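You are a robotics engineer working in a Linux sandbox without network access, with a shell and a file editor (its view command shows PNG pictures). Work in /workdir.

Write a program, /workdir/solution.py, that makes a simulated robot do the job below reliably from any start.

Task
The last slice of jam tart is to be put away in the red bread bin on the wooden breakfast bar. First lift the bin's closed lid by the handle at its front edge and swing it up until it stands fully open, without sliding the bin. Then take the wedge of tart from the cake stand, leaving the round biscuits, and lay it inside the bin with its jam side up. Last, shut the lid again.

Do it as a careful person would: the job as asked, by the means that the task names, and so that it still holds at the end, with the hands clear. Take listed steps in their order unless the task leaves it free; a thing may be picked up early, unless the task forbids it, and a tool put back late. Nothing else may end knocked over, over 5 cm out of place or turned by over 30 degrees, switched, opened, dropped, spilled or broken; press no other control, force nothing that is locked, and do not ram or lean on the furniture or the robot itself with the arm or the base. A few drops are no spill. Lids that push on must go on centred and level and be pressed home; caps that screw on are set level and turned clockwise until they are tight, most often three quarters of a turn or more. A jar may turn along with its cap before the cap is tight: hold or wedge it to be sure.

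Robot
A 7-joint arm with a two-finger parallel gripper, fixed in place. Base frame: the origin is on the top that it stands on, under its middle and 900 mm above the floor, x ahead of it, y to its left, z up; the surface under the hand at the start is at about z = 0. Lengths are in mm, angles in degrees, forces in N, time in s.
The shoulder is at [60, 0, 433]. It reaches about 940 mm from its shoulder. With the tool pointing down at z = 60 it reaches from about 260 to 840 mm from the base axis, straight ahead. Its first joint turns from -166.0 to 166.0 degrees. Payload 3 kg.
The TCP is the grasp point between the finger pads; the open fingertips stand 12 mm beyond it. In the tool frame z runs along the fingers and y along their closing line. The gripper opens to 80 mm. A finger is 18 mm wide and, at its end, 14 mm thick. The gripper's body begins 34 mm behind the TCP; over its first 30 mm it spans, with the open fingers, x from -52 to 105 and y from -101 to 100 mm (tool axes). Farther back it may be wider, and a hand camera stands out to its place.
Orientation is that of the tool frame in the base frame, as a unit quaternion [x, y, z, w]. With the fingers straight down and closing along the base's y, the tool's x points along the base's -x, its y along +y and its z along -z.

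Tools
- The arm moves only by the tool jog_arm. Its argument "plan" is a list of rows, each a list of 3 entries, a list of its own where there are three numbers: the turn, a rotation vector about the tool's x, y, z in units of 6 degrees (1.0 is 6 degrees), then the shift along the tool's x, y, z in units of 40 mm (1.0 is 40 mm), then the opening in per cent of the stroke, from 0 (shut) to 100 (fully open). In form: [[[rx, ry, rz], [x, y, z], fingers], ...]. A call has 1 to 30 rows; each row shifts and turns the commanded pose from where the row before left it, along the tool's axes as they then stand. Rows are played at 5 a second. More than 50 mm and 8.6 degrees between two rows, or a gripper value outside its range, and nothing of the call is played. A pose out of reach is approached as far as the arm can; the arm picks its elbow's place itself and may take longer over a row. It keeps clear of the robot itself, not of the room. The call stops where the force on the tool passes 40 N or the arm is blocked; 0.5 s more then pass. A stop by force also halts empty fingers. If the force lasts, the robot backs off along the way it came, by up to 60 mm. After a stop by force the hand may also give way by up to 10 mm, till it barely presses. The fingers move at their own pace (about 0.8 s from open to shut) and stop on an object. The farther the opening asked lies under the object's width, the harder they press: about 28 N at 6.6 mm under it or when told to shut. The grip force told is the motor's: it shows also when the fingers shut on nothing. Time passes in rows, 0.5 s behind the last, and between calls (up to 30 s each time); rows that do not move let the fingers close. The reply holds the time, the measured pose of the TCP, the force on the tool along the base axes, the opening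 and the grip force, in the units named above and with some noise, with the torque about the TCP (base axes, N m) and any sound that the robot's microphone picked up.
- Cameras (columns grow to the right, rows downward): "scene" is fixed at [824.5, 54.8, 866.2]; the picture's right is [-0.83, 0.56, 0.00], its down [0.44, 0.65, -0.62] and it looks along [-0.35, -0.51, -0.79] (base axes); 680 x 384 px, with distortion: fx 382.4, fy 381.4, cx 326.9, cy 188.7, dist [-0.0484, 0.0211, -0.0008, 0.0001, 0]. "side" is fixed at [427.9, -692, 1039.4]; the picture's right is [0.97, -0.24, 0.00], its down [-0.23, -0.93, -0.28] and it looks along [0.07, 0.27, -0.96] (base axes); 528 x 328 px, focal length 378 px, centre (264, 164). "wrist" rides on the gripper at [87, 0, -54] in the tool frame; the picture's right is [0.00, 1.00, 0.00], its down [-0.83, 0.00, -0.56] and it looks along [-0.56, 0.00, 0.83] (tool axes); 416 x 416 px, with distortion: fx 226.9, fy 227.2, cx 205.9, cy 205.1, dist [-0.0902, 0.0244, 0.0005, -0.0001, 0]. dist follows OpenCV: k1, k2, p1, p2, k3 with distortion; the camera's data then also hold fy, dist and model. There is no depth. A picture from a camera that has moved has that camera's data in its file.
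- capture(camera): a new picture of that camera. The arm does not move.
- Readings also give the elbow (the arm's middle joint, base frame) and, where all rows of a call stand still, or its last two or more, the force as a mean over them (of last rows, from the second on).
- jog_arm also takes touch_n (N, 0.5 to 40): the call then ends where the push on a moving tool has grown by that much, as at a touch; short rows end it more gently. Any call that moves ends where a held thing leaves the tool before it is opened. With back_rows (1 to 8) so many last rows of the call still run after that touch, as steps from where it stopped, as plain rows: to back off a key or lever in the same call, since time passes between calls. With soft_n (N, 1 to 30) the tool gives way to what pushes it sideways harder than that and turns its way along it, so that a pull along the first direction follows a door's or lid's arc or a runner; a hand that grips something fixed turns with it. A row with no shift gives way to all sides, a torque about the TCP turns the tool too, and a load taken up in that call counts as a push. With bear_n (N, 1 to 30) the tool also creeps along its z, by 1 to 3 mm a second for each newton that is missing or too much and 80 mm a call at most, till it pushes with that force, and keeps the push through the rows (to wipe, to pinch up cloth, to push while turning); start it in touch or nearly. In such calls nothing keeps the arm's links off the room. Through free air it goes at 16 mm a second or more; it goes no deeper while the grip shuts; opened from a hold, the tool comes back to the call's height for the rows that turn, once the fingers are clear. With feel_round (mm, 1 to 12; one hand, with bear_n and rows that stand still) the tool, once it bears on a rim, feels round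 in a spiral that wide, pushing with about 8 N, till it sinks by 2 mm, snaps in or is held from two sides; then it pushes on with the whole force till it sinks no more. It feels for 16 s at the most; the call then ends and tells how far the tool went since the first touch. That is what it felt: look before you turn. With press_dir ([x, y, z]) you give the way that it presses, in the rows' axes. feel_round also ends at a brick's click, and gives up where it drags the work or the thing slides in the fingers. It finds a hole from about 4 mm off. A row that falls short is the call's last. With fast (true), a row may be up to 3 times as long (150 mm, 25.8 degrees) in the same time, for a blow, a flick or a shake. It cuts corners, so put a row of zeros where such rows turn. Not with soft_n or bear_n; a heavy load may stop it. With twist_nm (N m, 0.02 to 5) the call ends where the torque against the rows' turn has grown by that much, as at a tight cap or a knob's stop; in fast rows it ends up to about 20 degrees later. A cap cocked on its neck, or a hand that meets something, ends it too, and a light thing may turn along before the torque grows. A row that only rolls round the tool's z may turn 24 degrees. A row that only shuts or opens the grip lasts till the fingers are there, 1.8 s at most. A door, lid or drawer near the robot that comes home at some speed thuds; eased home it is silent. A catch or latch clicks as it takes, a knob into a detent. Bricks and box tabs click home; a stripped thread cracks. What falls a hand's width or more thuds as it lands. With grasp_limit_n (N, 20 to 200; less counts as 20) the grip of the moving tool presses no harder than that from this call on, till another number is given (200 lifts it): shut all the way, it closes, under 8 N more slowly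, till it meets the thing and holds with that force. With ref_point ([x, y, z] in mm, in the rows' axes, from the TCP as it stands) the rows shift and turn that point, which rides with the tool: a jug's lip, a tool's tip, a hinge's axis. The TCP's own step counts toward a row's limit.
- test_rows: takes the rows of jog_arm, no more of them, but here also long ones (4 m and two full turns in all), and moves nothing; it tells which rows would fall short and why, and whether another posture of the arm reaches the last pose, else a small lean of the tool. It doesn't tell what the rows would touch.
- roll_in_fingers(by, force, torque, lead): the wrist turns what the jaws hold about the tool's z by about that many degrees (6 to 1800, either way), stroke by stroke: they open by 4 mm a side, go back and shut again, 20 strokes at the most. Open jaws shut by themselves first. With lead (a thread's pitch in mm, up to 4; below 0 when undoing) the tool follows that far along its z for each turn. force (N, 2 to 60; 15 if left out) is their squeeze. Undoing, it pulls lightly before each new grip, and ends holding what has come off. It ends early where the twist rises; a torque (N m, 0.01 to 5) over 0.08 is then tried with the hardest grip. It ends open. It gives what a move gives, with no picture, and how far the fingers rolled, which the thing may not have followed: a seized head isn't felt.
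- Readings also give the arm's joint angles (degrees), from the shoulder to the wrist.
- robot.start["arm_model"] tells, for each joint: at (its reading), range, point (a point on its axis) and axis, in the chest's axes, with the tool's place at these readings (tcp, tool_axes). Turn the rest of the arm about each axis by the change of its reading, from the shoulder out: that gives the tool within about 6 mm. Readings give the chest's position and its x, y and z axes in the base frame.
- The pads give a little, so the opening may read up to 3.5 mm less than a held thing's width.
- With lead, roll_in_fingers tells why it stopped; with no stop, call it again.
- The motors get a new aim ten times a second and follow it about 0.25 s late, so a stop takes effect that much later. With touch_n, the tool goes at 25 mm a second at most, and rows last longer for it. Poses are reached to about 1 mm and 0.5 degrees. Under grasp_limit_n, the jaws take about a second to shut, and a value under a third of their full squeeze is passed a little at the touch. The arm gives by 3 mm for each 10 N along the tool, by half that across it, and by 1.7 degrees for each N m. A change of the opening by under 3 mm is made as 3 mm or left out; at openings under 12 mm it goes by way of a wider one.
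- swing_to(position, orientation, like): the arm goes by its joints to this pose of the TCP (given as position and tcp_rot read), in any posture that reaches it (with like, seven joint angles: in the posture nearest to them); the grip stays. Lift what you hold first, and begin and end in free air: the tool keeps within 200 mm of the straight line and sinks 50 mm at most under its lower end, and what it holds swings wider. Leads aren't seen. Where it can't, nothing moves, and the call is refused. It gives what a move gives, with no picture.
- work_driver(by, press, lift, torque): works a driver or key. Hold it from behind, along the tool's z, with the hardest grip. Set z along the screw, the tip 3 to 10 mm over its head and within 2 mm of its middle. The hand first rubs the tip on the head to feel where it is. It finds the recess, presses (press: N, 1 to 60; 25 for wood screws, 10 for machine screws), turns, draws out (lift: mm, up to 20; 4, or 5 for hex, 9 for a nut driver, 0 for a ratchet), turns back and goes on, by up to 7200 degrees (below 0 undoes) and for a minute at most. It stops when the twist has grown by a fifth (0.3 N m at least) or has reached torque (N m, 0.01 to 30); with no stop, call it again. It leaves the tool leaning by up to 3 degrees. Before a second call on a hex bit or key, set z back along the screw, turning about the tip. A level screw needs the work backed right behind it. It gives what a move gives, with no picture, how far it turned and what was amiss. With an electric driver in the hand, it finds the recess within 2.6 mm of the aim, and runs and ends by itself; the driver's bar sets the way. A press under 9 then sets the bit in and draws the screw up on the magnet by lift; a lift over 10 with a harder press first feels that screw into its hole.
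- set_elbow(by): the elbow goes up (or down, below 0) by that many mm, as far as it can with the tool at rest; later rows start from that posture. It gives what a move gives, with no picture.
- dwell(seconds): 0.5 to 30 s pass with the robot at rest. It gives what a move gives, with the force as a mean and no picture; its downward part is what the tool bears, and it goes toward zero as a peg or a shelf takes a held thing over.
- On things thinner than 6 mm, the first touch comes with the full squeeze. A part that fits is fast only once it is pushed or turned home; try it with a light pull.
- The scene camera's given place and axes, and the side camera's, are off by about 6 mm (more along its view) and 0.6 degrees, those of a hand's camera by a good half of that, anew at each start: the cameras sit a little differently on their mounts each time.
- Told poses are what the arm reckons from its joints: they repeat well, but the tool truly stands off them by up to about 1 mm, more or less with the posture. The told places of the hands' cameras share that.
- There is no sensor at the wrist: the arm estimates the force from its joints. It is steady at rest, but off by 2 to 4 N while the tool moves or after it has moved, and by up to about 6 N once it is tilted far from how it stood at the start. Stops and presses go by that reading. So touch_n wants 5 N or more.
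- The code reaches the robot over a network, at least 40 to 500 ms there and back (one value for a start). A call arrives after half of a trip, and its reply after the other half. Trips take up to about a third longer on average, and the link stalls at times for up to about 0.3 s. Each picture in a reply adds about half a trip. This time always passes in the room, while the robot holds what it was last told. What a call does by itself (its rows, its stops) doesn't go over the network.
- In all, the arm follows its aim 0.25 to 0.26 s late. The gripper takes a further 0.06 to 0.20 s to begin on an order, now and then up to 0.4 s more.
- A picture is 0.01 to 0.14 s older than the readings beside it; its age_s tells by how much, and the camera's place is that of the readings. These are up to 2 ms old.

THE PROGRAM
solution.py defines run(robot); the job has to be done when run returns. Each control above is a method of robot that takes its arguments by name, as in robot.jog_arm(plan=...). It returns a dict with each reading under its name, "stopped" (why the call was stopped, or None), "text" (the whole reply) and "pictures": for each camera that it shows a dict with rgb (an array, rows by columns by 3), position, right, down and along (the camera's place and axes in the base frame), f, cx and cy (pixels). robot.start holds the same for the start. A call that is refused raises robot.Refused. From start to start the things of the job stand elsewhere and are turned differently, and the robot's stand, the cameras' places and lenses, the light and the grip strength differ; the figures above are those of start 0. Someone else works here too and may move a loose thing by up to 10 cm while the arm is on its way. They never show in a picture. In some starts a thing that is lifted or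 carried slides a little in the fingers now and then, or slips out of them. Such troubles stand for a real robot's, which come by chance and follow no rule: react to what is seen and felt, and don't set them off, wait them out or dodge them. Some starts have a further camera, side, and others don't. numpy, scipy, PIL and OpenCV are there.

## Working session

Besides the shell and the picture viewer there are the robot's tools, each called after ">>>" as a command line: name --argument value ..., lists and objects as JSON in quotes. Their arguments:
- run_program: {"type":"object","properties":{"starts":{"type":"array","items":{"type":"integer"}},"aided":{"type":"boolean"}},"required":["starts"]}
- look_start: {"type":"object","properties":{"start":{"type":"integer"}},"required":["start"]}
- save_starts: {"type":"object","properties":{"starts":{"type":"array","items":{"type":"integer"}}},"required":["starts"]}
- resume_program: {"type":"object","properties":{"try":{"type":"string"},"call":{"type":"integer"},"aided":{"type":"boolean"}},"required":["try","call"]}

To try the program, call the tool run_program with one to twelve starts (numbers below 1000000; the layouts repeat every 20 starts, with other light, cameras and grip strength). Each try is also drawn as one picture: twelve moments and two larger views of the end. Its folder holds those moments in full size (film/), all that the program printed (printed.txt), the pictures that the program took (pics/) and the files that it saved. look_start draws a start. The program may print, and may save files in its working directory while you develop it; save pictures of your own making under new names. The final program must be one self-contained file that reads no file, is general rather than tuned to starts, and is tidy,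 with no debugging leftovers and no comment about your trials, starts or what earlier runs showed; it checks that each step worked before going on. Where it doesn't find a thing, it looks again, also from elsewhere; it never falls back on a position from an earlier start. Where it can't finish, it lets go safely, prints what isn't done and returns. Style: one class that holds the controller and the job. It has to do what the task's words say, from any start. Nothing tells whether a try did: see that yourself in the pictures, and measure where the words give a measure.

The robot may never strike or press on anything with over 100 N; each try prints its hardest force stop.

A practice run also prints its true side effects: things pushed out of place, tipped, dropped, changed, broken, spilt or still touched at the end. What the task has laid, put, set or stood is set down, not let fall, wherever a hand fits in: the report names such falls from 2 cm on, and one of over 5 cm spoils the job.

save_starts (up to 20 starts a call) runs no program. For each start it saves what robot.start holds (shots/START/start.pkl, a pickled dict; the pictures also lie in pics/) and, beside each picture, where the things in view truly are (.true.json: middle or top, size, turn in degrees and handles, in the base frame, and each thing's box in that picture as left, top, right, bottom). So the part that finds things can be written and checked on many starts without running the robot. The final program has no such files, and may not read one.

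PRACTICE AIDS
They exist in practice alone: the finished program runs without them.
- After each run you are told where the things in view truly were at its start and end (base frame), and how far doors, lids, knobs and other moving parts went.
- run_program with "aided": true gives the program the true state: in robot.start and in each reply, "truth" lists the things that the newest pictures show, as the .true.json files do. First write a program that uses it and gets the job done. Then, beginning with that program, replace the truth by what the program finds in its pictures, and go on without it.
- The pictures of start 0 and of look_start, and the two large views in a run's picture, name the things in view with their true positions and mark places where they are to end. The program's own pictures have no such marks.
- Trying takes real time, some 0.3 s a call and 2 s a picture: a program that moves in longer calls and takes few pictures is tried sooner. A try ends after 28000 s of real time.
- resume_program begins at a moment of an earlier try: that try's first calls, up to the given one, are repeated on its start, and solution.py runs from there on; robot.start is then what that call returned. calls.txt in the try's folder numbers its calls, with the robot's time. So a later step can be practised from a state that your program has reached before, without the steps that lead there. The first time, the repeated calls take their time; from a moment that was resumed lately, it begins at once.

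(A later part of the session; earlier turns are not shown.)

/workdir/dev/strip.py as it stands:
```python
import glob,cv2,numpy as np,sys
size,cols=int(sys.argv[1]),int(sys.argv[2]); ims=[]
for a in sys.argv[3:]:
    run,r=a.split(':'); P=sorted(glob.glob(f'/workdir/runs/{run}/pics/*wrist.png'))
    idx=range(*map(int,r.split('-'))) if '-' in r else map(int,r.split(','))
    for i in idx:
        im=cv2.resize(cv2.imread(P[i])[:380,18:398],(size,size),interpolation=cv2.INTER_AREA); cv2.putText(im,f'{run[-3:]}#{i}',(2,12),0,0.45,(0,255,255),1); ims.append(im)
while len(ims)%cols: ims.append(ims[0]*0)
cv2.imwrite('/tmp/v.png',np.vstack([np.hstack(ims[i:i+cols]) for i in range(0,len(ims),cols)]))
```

View /tmp/v_end.png

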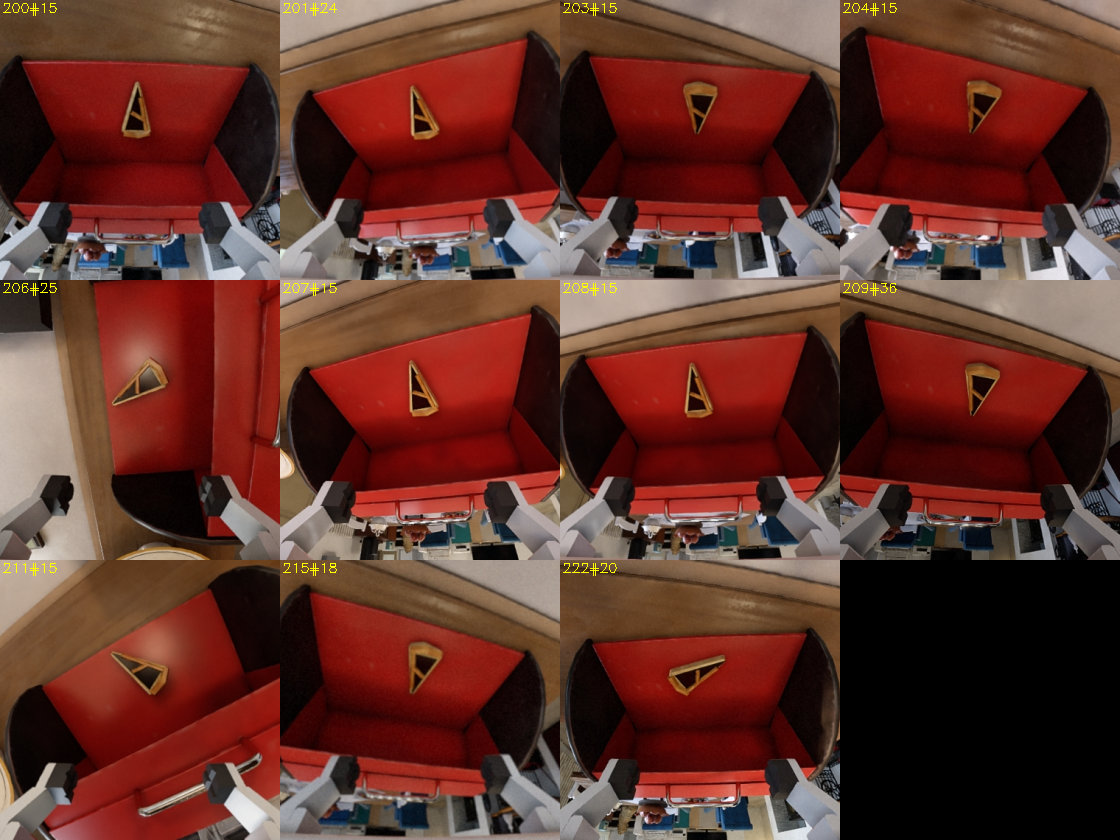

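View /tmp/v.png

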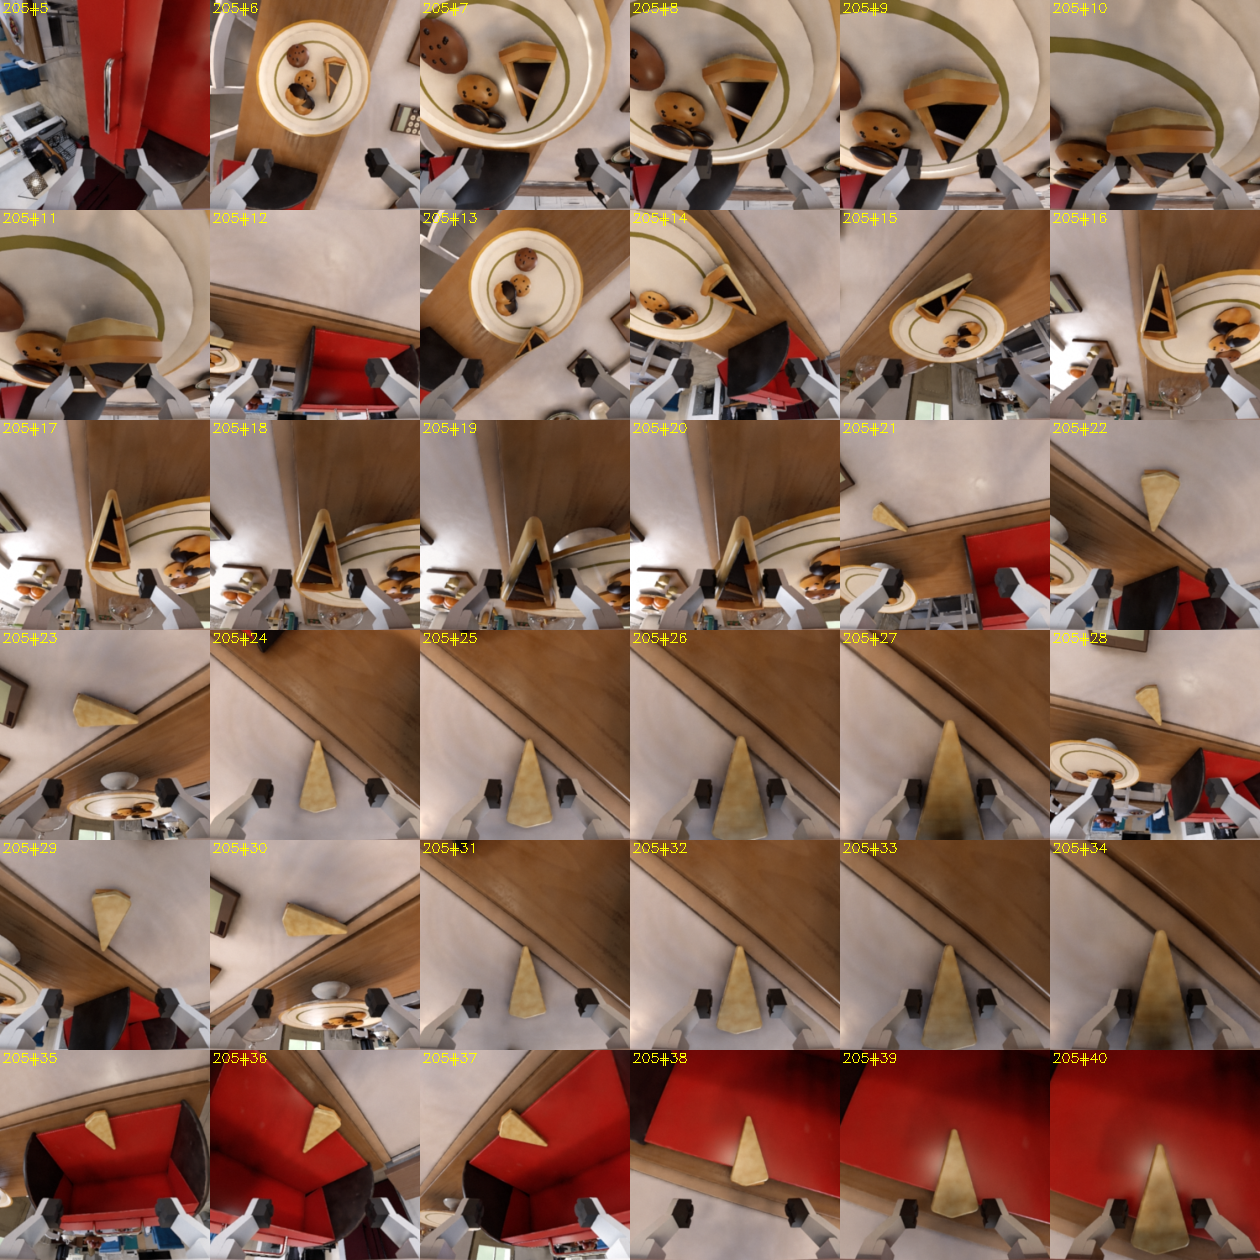

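```bash
cd /workdir && python3 dev/strip.py 160 10 058_start201:6-26 058_start206:6-26 058_start209:7-37 058_start215:8-18 058_start222:9-19; for d in runs/*; do if [ -f $d/log.txt ]; then grep -h "pinch True" $d/log.txt | sed "s|^|$(basename $d) |"; fi; done | tail -60 | cut -c1-220
```

```text
040_start146 81 pinch True W 40.7 asked 39.6 hand [ 2.2 -0.3 14.3] [40.7] 41.1/1.5 40.8/0.8 40.8/0.6 40.8/0.6 40.8/0.6 40.8/0.3 [44.5] 44.7/0.1 [39.8] 40.2/1.2 39.9/1.2 39.9/1.2 39.9/1.2 39.9/1.6 39.9/1.2
040_start146 151 pinch True W 40.4 asked 38.7 hand [ 3.9  0.2 13.4] [40.4] 40.2/0.7 40.2/0.6 40.2/0.6 40.2/0.8 40.2/0.8 40.2/1.1 [43.9] 44.1/0.0 [39.8] 37.5/3.3 40.8/1.5 39.6/0.2 39.6/0.1 39.6/0.5 39.6/0.6 [43.3] 43.5/0.
040_start146 261 pinch True W 48.2 asked 47.1 hand [21.9  0.5 15.4] [48.2] 48.0/0.9 48.0/0.7 48.0/1.2 48.0/1.2 48.0/0.9 48.0/0.6 [51.7] 52.2/0.1 [47.5] 47.4/1.5 47.4/1.0 47.4/1.3 47.4/1.4 47.4/1.5 47.4/1.2
040_start146 339 pinch True W 40.4 asked 38.4 hand [ 5.2 -0.5 14.7] [40.4] 40.2/0.9 40.2/1.4 40.2/0.3 40.2/0.7 40.2/0.6 40.2/0.9 [43.9] 44.1/0.1 [39.8] 39.0/1.9 38.7/1.7 38.7/1.6 38.7/1.5 38.7/1.6 38.7/0.9
040_start148 64 pinch True W 40.1 asked 39.0 hand [ 2.4 -0.1 15. ] [40.1] 39.3/1.6 39.3/1.2 39.3/1.3 39.3/1.6 39.3/1.1 39.3/1.6
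040_start148 115 pinch True W 40.7 asked 39.5 hand [ 2.9 -0.3 14.4] [40.7] 39.8/1.3 39.8/1.5 39.8/1.7 39.8/1.2 39.8/0.9 39.8/1.4
040_start150 84 pinch True W 40.7 asked 39.7 hand [ 1.1 -0.3 14.7] [40.7] 40.9/1.2 40.9/0.8 40.9/0.3 40.9/0.0 40.9/1.4 40.9/0.8 [44.6] 44.9/0.0 [39.9] 40.3/0.7 40.0/1.3 40.0/0.4 40.0/1.3 40.0/0.6 40.0/0.7
040_start150 128 pinch True W 40.3 asked 40.0 hand [ 3.9 -0.1 11.6] [40.3] 40.3/1.7 40.3/1.7 40.3/1.3 40.3/2.5 40.3/1.6 40.3/1.8
040_start151 71 pinch True W 40.8 asked 40.6 hand [ 2.4  0.6 15.1] [40.8] 39.5/3.8 42.0/0.0 36.3/2.9 40.9/0.7 40.7/0.5 40.9/1.4
040_start151 127 pinch True W 40.4 asked 39.8 hand [ 4.8  0.3 13.7] [40.4] 40.1/1.4 40.1/1.3 40.1/1.0 40.1/1.1 40.1/1.7 40.1/1.6
040_start151 170 pinch True W 38.8 asked 37.5 hand [ 1.4 -0.5 10.8] [38.8] 37.8/1.8 37.8/1.5 37.8/1.6 37.8/1.7 37.8/0.9 37.8/1.0
040_start151 236 pinch True W 47.5 asked 46.5 hand [20.2  0.1 16.1] [47.5] 46.6/1.3 46.8/1.6 46.8/1.4 46.8/1.7 46.8/1.7 46.8/1.5
040_start151 347 pinch True W 38.7 asked 37.9 hand [-1.2  0.5 15.4] [38.7] 38.4/2.3 38.2/1.7 38.2/1.8 38.2/1.6 38.2/1.5 38.2/1.2
040_start151 443 pinch True W 38.5 asked 38.1 hand [ 2.1 -0.1 14. ] [38.5] 39.1/0.0 37.0/2.9 38.4/0.0 38.4/0.6 38.4/0.2 38.4/0.4
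040_start153 62 pinch True W 40.8 asked 40.4 hand [ 3.4 -0.4 14.4] [40.8] 41.0/0.8 40.7/1.2 40.7/1.1 40.7/0.8 40.7/1.0 40.7/0.4
040_start153 112 pinch True W 40.3 asked 40.0 hand [ 2.8  0.2 14.5] [40.3] 40.6/2.0 40.3/0.4 40.3/1.3 40.3/0.6 40.3/1.3 40.3/1.3
040_start154 110 pinch True W 40.8 asked 38.5 hand [ 4.1  0.  14.9] [40.8] 37.8/2.9 40.9/0.5 40.9/0.4 40.9/0.3 40.9/0.9 40.9/0.3 [44.6] 45.1/0.0 [39.8] 34.3/1.9 39.5/0.8 39.5/0.3 39.5/0.7 39.5/0.8 39.5/0.8 [43.2] 43.8/0.
040_start154 188 pinch True W 40.1 asked 36.8 hand [ 3.7 -0.4 15. ] [40.1] 39.9/0.3 39.9/0.3 39.9/0.2 39.9/0.1 39.9/0.1 39.9/0.2 [43.6] 44.1/0.0 [38.8] 37.4/1.4 37.1/1.3 37.1/1.7 37.1/1.3 37.1/1.6 37.1/0.9
040_start156 80 pinch True W 40.9 asked 39.0 hand [ 2.2 -0.6 15. ] [40.9] 41.1/0.3 41.1/0.1 41.1/0.1 41.1/1.0 41.1/0.0 41.1/0.2 [44.8] 45.0/0.0 [39.7] 39.5/0.3 39.8/0.6 39.8/0.8 39.8/0.9 39.8/0.3 39.8/0.8 [43.5] 43.7/0.2
040_start156 122 pinch True W 40.5 asked 40.0 hand [ 1.6 -0.6 14.7] [40.5] 40.8/1.6 40.3/0.8 40.3/0.9 40.3/0.7 40.3/1.2 40.3/1.0
040_start158 64 pinch True W 40.9 asked 39.2 hand [ 1.2 -0.5 15.6] [40.9] 39.5/2.0 39.5/1.4 39.5/1.4 39.5/1.2 39.5/1.0 39.5/1.4
040_start158 107 pinch True W 40.8 asked 39.8 hand [ 5.3 -0.9 14.2] [40.8] 40.1/2.0 40.1/0.9 40.1/1.5 40.1/1.8 40.1/1.9 40.1/1.5
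040_start158 149 pinch True W 40.5 asked 39.2 hand [ 5.2 -0.1 12.8] [40.5] 39.7/1.6 39.5/2.0 39.5/1.7 39.5/1.9 39.5/1.7 39.5/1.5
041_start132 84 pinch True W 40.7 asked 39.0 hand [ 3.3 -0.2 13.9] [40.7] 38.0/16.8 40.9/0.5 40.9/0.6 40.9/0.6 40.9/0.7 40.9/1.1 [44.6] 44.9/0.1 [40.0] 39.3/1.4 39.3/1.1 39.3/1.4 39.3/1.5 39.3/1.4 39.3/1.1
041_start133 69 pinch True W 40.8 asked 40.7 hand [ 3.6 -0.1 19.5] [40.8] 41.0/0.7 41.0/1.1 41.0/1.4 41.0/1.1 41.0/0.9 41.0/0.9
041_start134 79 pinch True W 40.7 asked 40.6 hand [ 2.6  0.2 14.1] [40.7] 41.1/1.0 40.9/0.6 40.9/0.5 40.9/1.0 40.9/1.1 40.9/0.9
041_start134 105 pinch True W 39.0 asked 38.8 hand [-0.1  0.  14.1] [39.0] 39.3/1.3 39.1/1.2 39.1/1.0 39.1/0.7 39.1/1.0 39.1/0.6
041_start135 68 pinch True W 40.3 asked 39.7 hand [ 4.2  0.6 15.2] [40.3] 40.3/1.9 40.0/0.9 40.0/0.9 40.0/1.1 40.0/0.9 40.0/1.2
041_start136 71 pinch True W 40.9 asked 40.3 hand [ 3.4  0.5 14.1] [40.9] 35.8/8.9 41.1/0.7 41.1/1.2 41.1/0.7 41.1/0.7 41.1/0.2 [44.8] 45.1/0.0 [40.2] 41.0/1.1 40.6/1.1 40.6/1.2 40.6/1.2 40.6/1.0 40.6/1.4
041_start137 67 pinch True W 40.6 asked 40.2 hand [ 2.5 -0.9 15.9] [40.6] 40.2/0.6 40.5/1.4 40.5/1.2 40.5/1.5 40.5/0.1 40.5/1.4
041_start137 121 pinch True W 40.7 asked 39.0 hand [ 3.  -0.3 15.2] [40.7] 39.3/1.7 39.3/1.7 39.3/1.8 39.3/1.6 39.3/1.8 39.3/2.2
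041_start137 172 pinch True W 39.9 asked 38.4 hand [ 1.8 -0.1 15.7] [39.9] 38.7/1.5 38.7/1.5 38.7/1.9 38.7/2.0 38.7/1.6 38.7/1.8
041_start138 76 pinch True W 41.0 asked 39.8 hand [ 1.3 -0.6 14.6] [41.0] 41.2/0.2 40.9/0.7 40.9/0.8 40.9/0.4 40.9/0.7 40.9/0.1 [44.6] 44.9/0.1 [40.1] 40.3/0.9 40.1/0.7 40.1/0.4 40.1/1.4 40.1/1.4 40.1/1.3
041_start139 71 pinch True W 40.7 asked 39.2 hand [ 1.1  0.5 14.6] [40.7] 41.0/0.9 41.0/0.1 41.0/1.0 41.0/0.7 41.0/0.1 41.0/0.3 [44.7] 44.8/0.1 [39.7] 39.5/0.4 39.5/0.7 39.5/1.2 39.5/1.2 39.5/1.3 39.5/1.2
041_start139 115 pinch True W 40.0 asked 38.8 hand [ 3.1  0.  14.4] [40.0] 39.9/1.3 39.9/1.2 39.9/0.6 39.9/0.1 39.9/0.4 39.9/1.0 [43.6] 43.7/0.1 [39.2] 39.5/1.8 39.1/1.1 39.1/0.8 39.1/1.5 39.1/1.1 39.1/1.1
041_start139 165 pinch True W 40.1 asked 39.2 hand [ 3.  -0.3 14.9] [40.1] 40.3/2.0 40.3/0.6 39.9/0.5 39.9/0.7 39.9/0.3 39.9/0.6 [43.6] 44.1/0.1 [39.2] 39.5/1.4 39.5/1.2 39.5/1.4 39.5/1.2 39.5/1.4 39.5/1.1
041_start140 129 pinch True W 41.2 asked 37.9 hand [ 5.7 -0.2 15.1] [41.2] 41.0/0.3 41.0/0.0 41.0/0.4 41.0/0.2 41.0/0.4 41.0/0.2 [44.7] 45.0/0.0 [39.9] 38.2/1.6 38.2/1.3 38.2/1.7 38.2/1.9 38.2/1.0 38.2/0.8
041_start141 87 pinch True W 40.4 asked 38.5 hand [ 2.2 -0.5 14.8] [40.4] 40.2/0.8 40.2/0.6 40.2/1.1 40.2/0.9 40.2/1.1 40.2/0.2 [43.9] 44.1/0.1 [39.8] 38.8/1.4 38.8/1.9 38.8/1.3 38.8/1.7 38.8/2.0 38.8/1.2
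041_start141 156 pinch True W 40.4 asked 39.2 hand [ 0.7  0.7 16.4] [40.4] 37.8/3.7 40.9/0.1 40.9/1.2 40.9/0.7 40.9/0.6 40.9/0.9 [44.6] 44.8/0.1 [39.7] 37.1/3.2 39.5/1.0 39.5/1.2 39.5/1.7 39.5/0.5 39.5/1.3
041_start143 67 pinch True W 40.4 asked 40.0 hand [ 5.2 -0.2 15.2] [40.4] 40.3/0.9 40.3/1.2 40.3/1.3 40.3/1.4 40.3/1.4 40.3/1.5
041_start145 74 pinch True W 40.8 asked 40.7 hand [ 5.4  0.1 14.9] [40.8] 40.0/9.9 40.8/7.6 41.0/0.9 41.0/1.4 41.0/1.4 41.0/0.7 41.0/1.0
049_start140 72 pinch True W 39.5 asked 38.6 hand [ 1.9  0.1 16.5] [40.1] 38.9/1.2 38.9/2.2 38.9/1.7 38.9/1.4 38.9/1.4 38.9/0.9
049_start160 73 pinch True W 40.4 asked 39.8 hand [ 3.7 -0.3 14.3] [40.1] 40.1/1.6 40.1/1.5 40.1/1.2 40.1/0.8 40.1/1.3 40.1/1.3
049_start161 78 pinch True W 40.5 asked 40.8 hand [ 3.9 -0.3 14.1] [41.1] 41.1/1.0 41.1/0.7 41.1/1.4 41.1/1.0 41.1/1.1 41.1/1.1
049_start162 69 pinch True W 39.7 asked 40.0 hand [-1.8 -0.6 15.6] [40.1] 40.3/1.3 40.3/1.6 40.3/0.9 40.3/0.9 40.3/0.6 40.3/1.0
049_start163 75 pinch True W 40.2 asked 40.0 hand [ 5.  -0.1 14.8] [40.1] 40.6/1.2 40.3/0.7 40.3/1.3 40.3/1.6 40.3/1.0 40.3/1.1
049_start163 129 pinch True W 40.0 asked 40.0 hand [ 4.3 -0.2 15. ] [40.1] 40.3/1.0 40.3/1.1 40.3/0.7 40.3/1.5 40.3/1.3 40.3/0.9
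049_start163 188 pinch True W 39.3 asked 39.1 hand [ 3.1  0.9 13.3] [39.1] 39.4/1.8 39.4/1.2 39.4/1.4 39.4/0.8 39.4/1.0 39.4/1.0
049_start163 241 pinch True W 46.7 asked 47.1 hand [20.   0.5 15.6] [47.1] 47.7/2.1 47.4/1.8 47.4/0.9 47.4/1.1 47.4/1.5 47.4/1.1
049_start163 302 pinch True W 39.6 asked 38.7 hand [ 2.2 -0.5 12.8] [40.1] 40.3/1.0 40.3/0.8 40.3/0.5 40.3/0.6 40.3/0.7 40.3/0.6 [44.0] 44.2/0.1 [39.1] 38.7/8.4 40.3/0.9 34.9/1.6 39.4/0.7 39.0/0.9 39.0/1.0
049_start163 346 pinch True W 39.5 asked 39.1 hand [ 3.1 -0.4 13.8] [39.1] 39.7/2.0 39.4/1.2 39.4/1.8 39.4/1.6 39.4/1.7 39.4/2.2
049_start163 400 pinch True W 47.2 asked 47.1 hand [20.5  0.2 15.4] [47.1] 47.7/1.5 47.4/1.4 47.4/1.3 47.4/1.2 47.4/1.6 47.4/1.4
049_start163 440 pinch True W 47.2 asked 47.1 hand [20.8  0.3 15.8] [47.1] 47.4/1.9 47.4/1.0 47.4/0.7 47.4/1.4 47.4/1.3 47.4/0.8
049_start164 63 pinch True W 40.7 asked 40.9 hand [ 3.   0.9 15.4] [41.1] 41.2/1.2 41.2/0.8 41.2/1.3 41.2/1.0 41.2/0.5 41.2/0.7
049_start165 70 pinch True W 40.1 asked 39.8 hand [ 3.4 -0.3 14.4] [40.1] 40.1/1.6 40.1/0.7 40.1/1.0 40.1/1.2 40.1/0.7 40.1/0.5
049_start166 79 pinch True W 40.4 asked 40.0 hand [ 3.7 -0.7 15.8] [40.1] 40.6/1.8 40.3/1.1 40.3/1.9 40.3/0.6 40.3/1.3 40.3/1.1
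049_start167 91 pinch True W 39.8 asked 40.0 hand [ 1.5  0.1 14.6] [40.1] 40.3/1.1 40.3/1.0 40.3/0.6 40.3/0.7 40.3/0.8 40.3/1.1
049_start168 77 pinch True W 39.9 asked 40.1 hand [ 1.5 -0.2 14.1] [40.1] 40.5/0.9 40.4/0.5 40.4/0.7 40.4/0.8 40.4/1.1 40.4/1.3
051_start135 186 pinch True W 39.9 asked 40.0 hand [ 4.7 -0.1 14.4] [40.1] 40.6/2.7 40.3/0.8 40.3/0.7 40.3/0.8 40.3/1.3 40.3/1.1
052_start163 644 pinch True W 40.5 asked 40.0 hand [ 5.9  0.3 14.4] [41.1] 41.3/0.9 41.0/0.2 41.0/0.6 41.0/0.3 41.0/0.3 41.0/0.7 [44.7] 45.1/0.1 [40.1] 36.2/1.4 40.3/0.9 40.3/1.0 40.3/1.1 40.3/1.1 40.3/1.0
```

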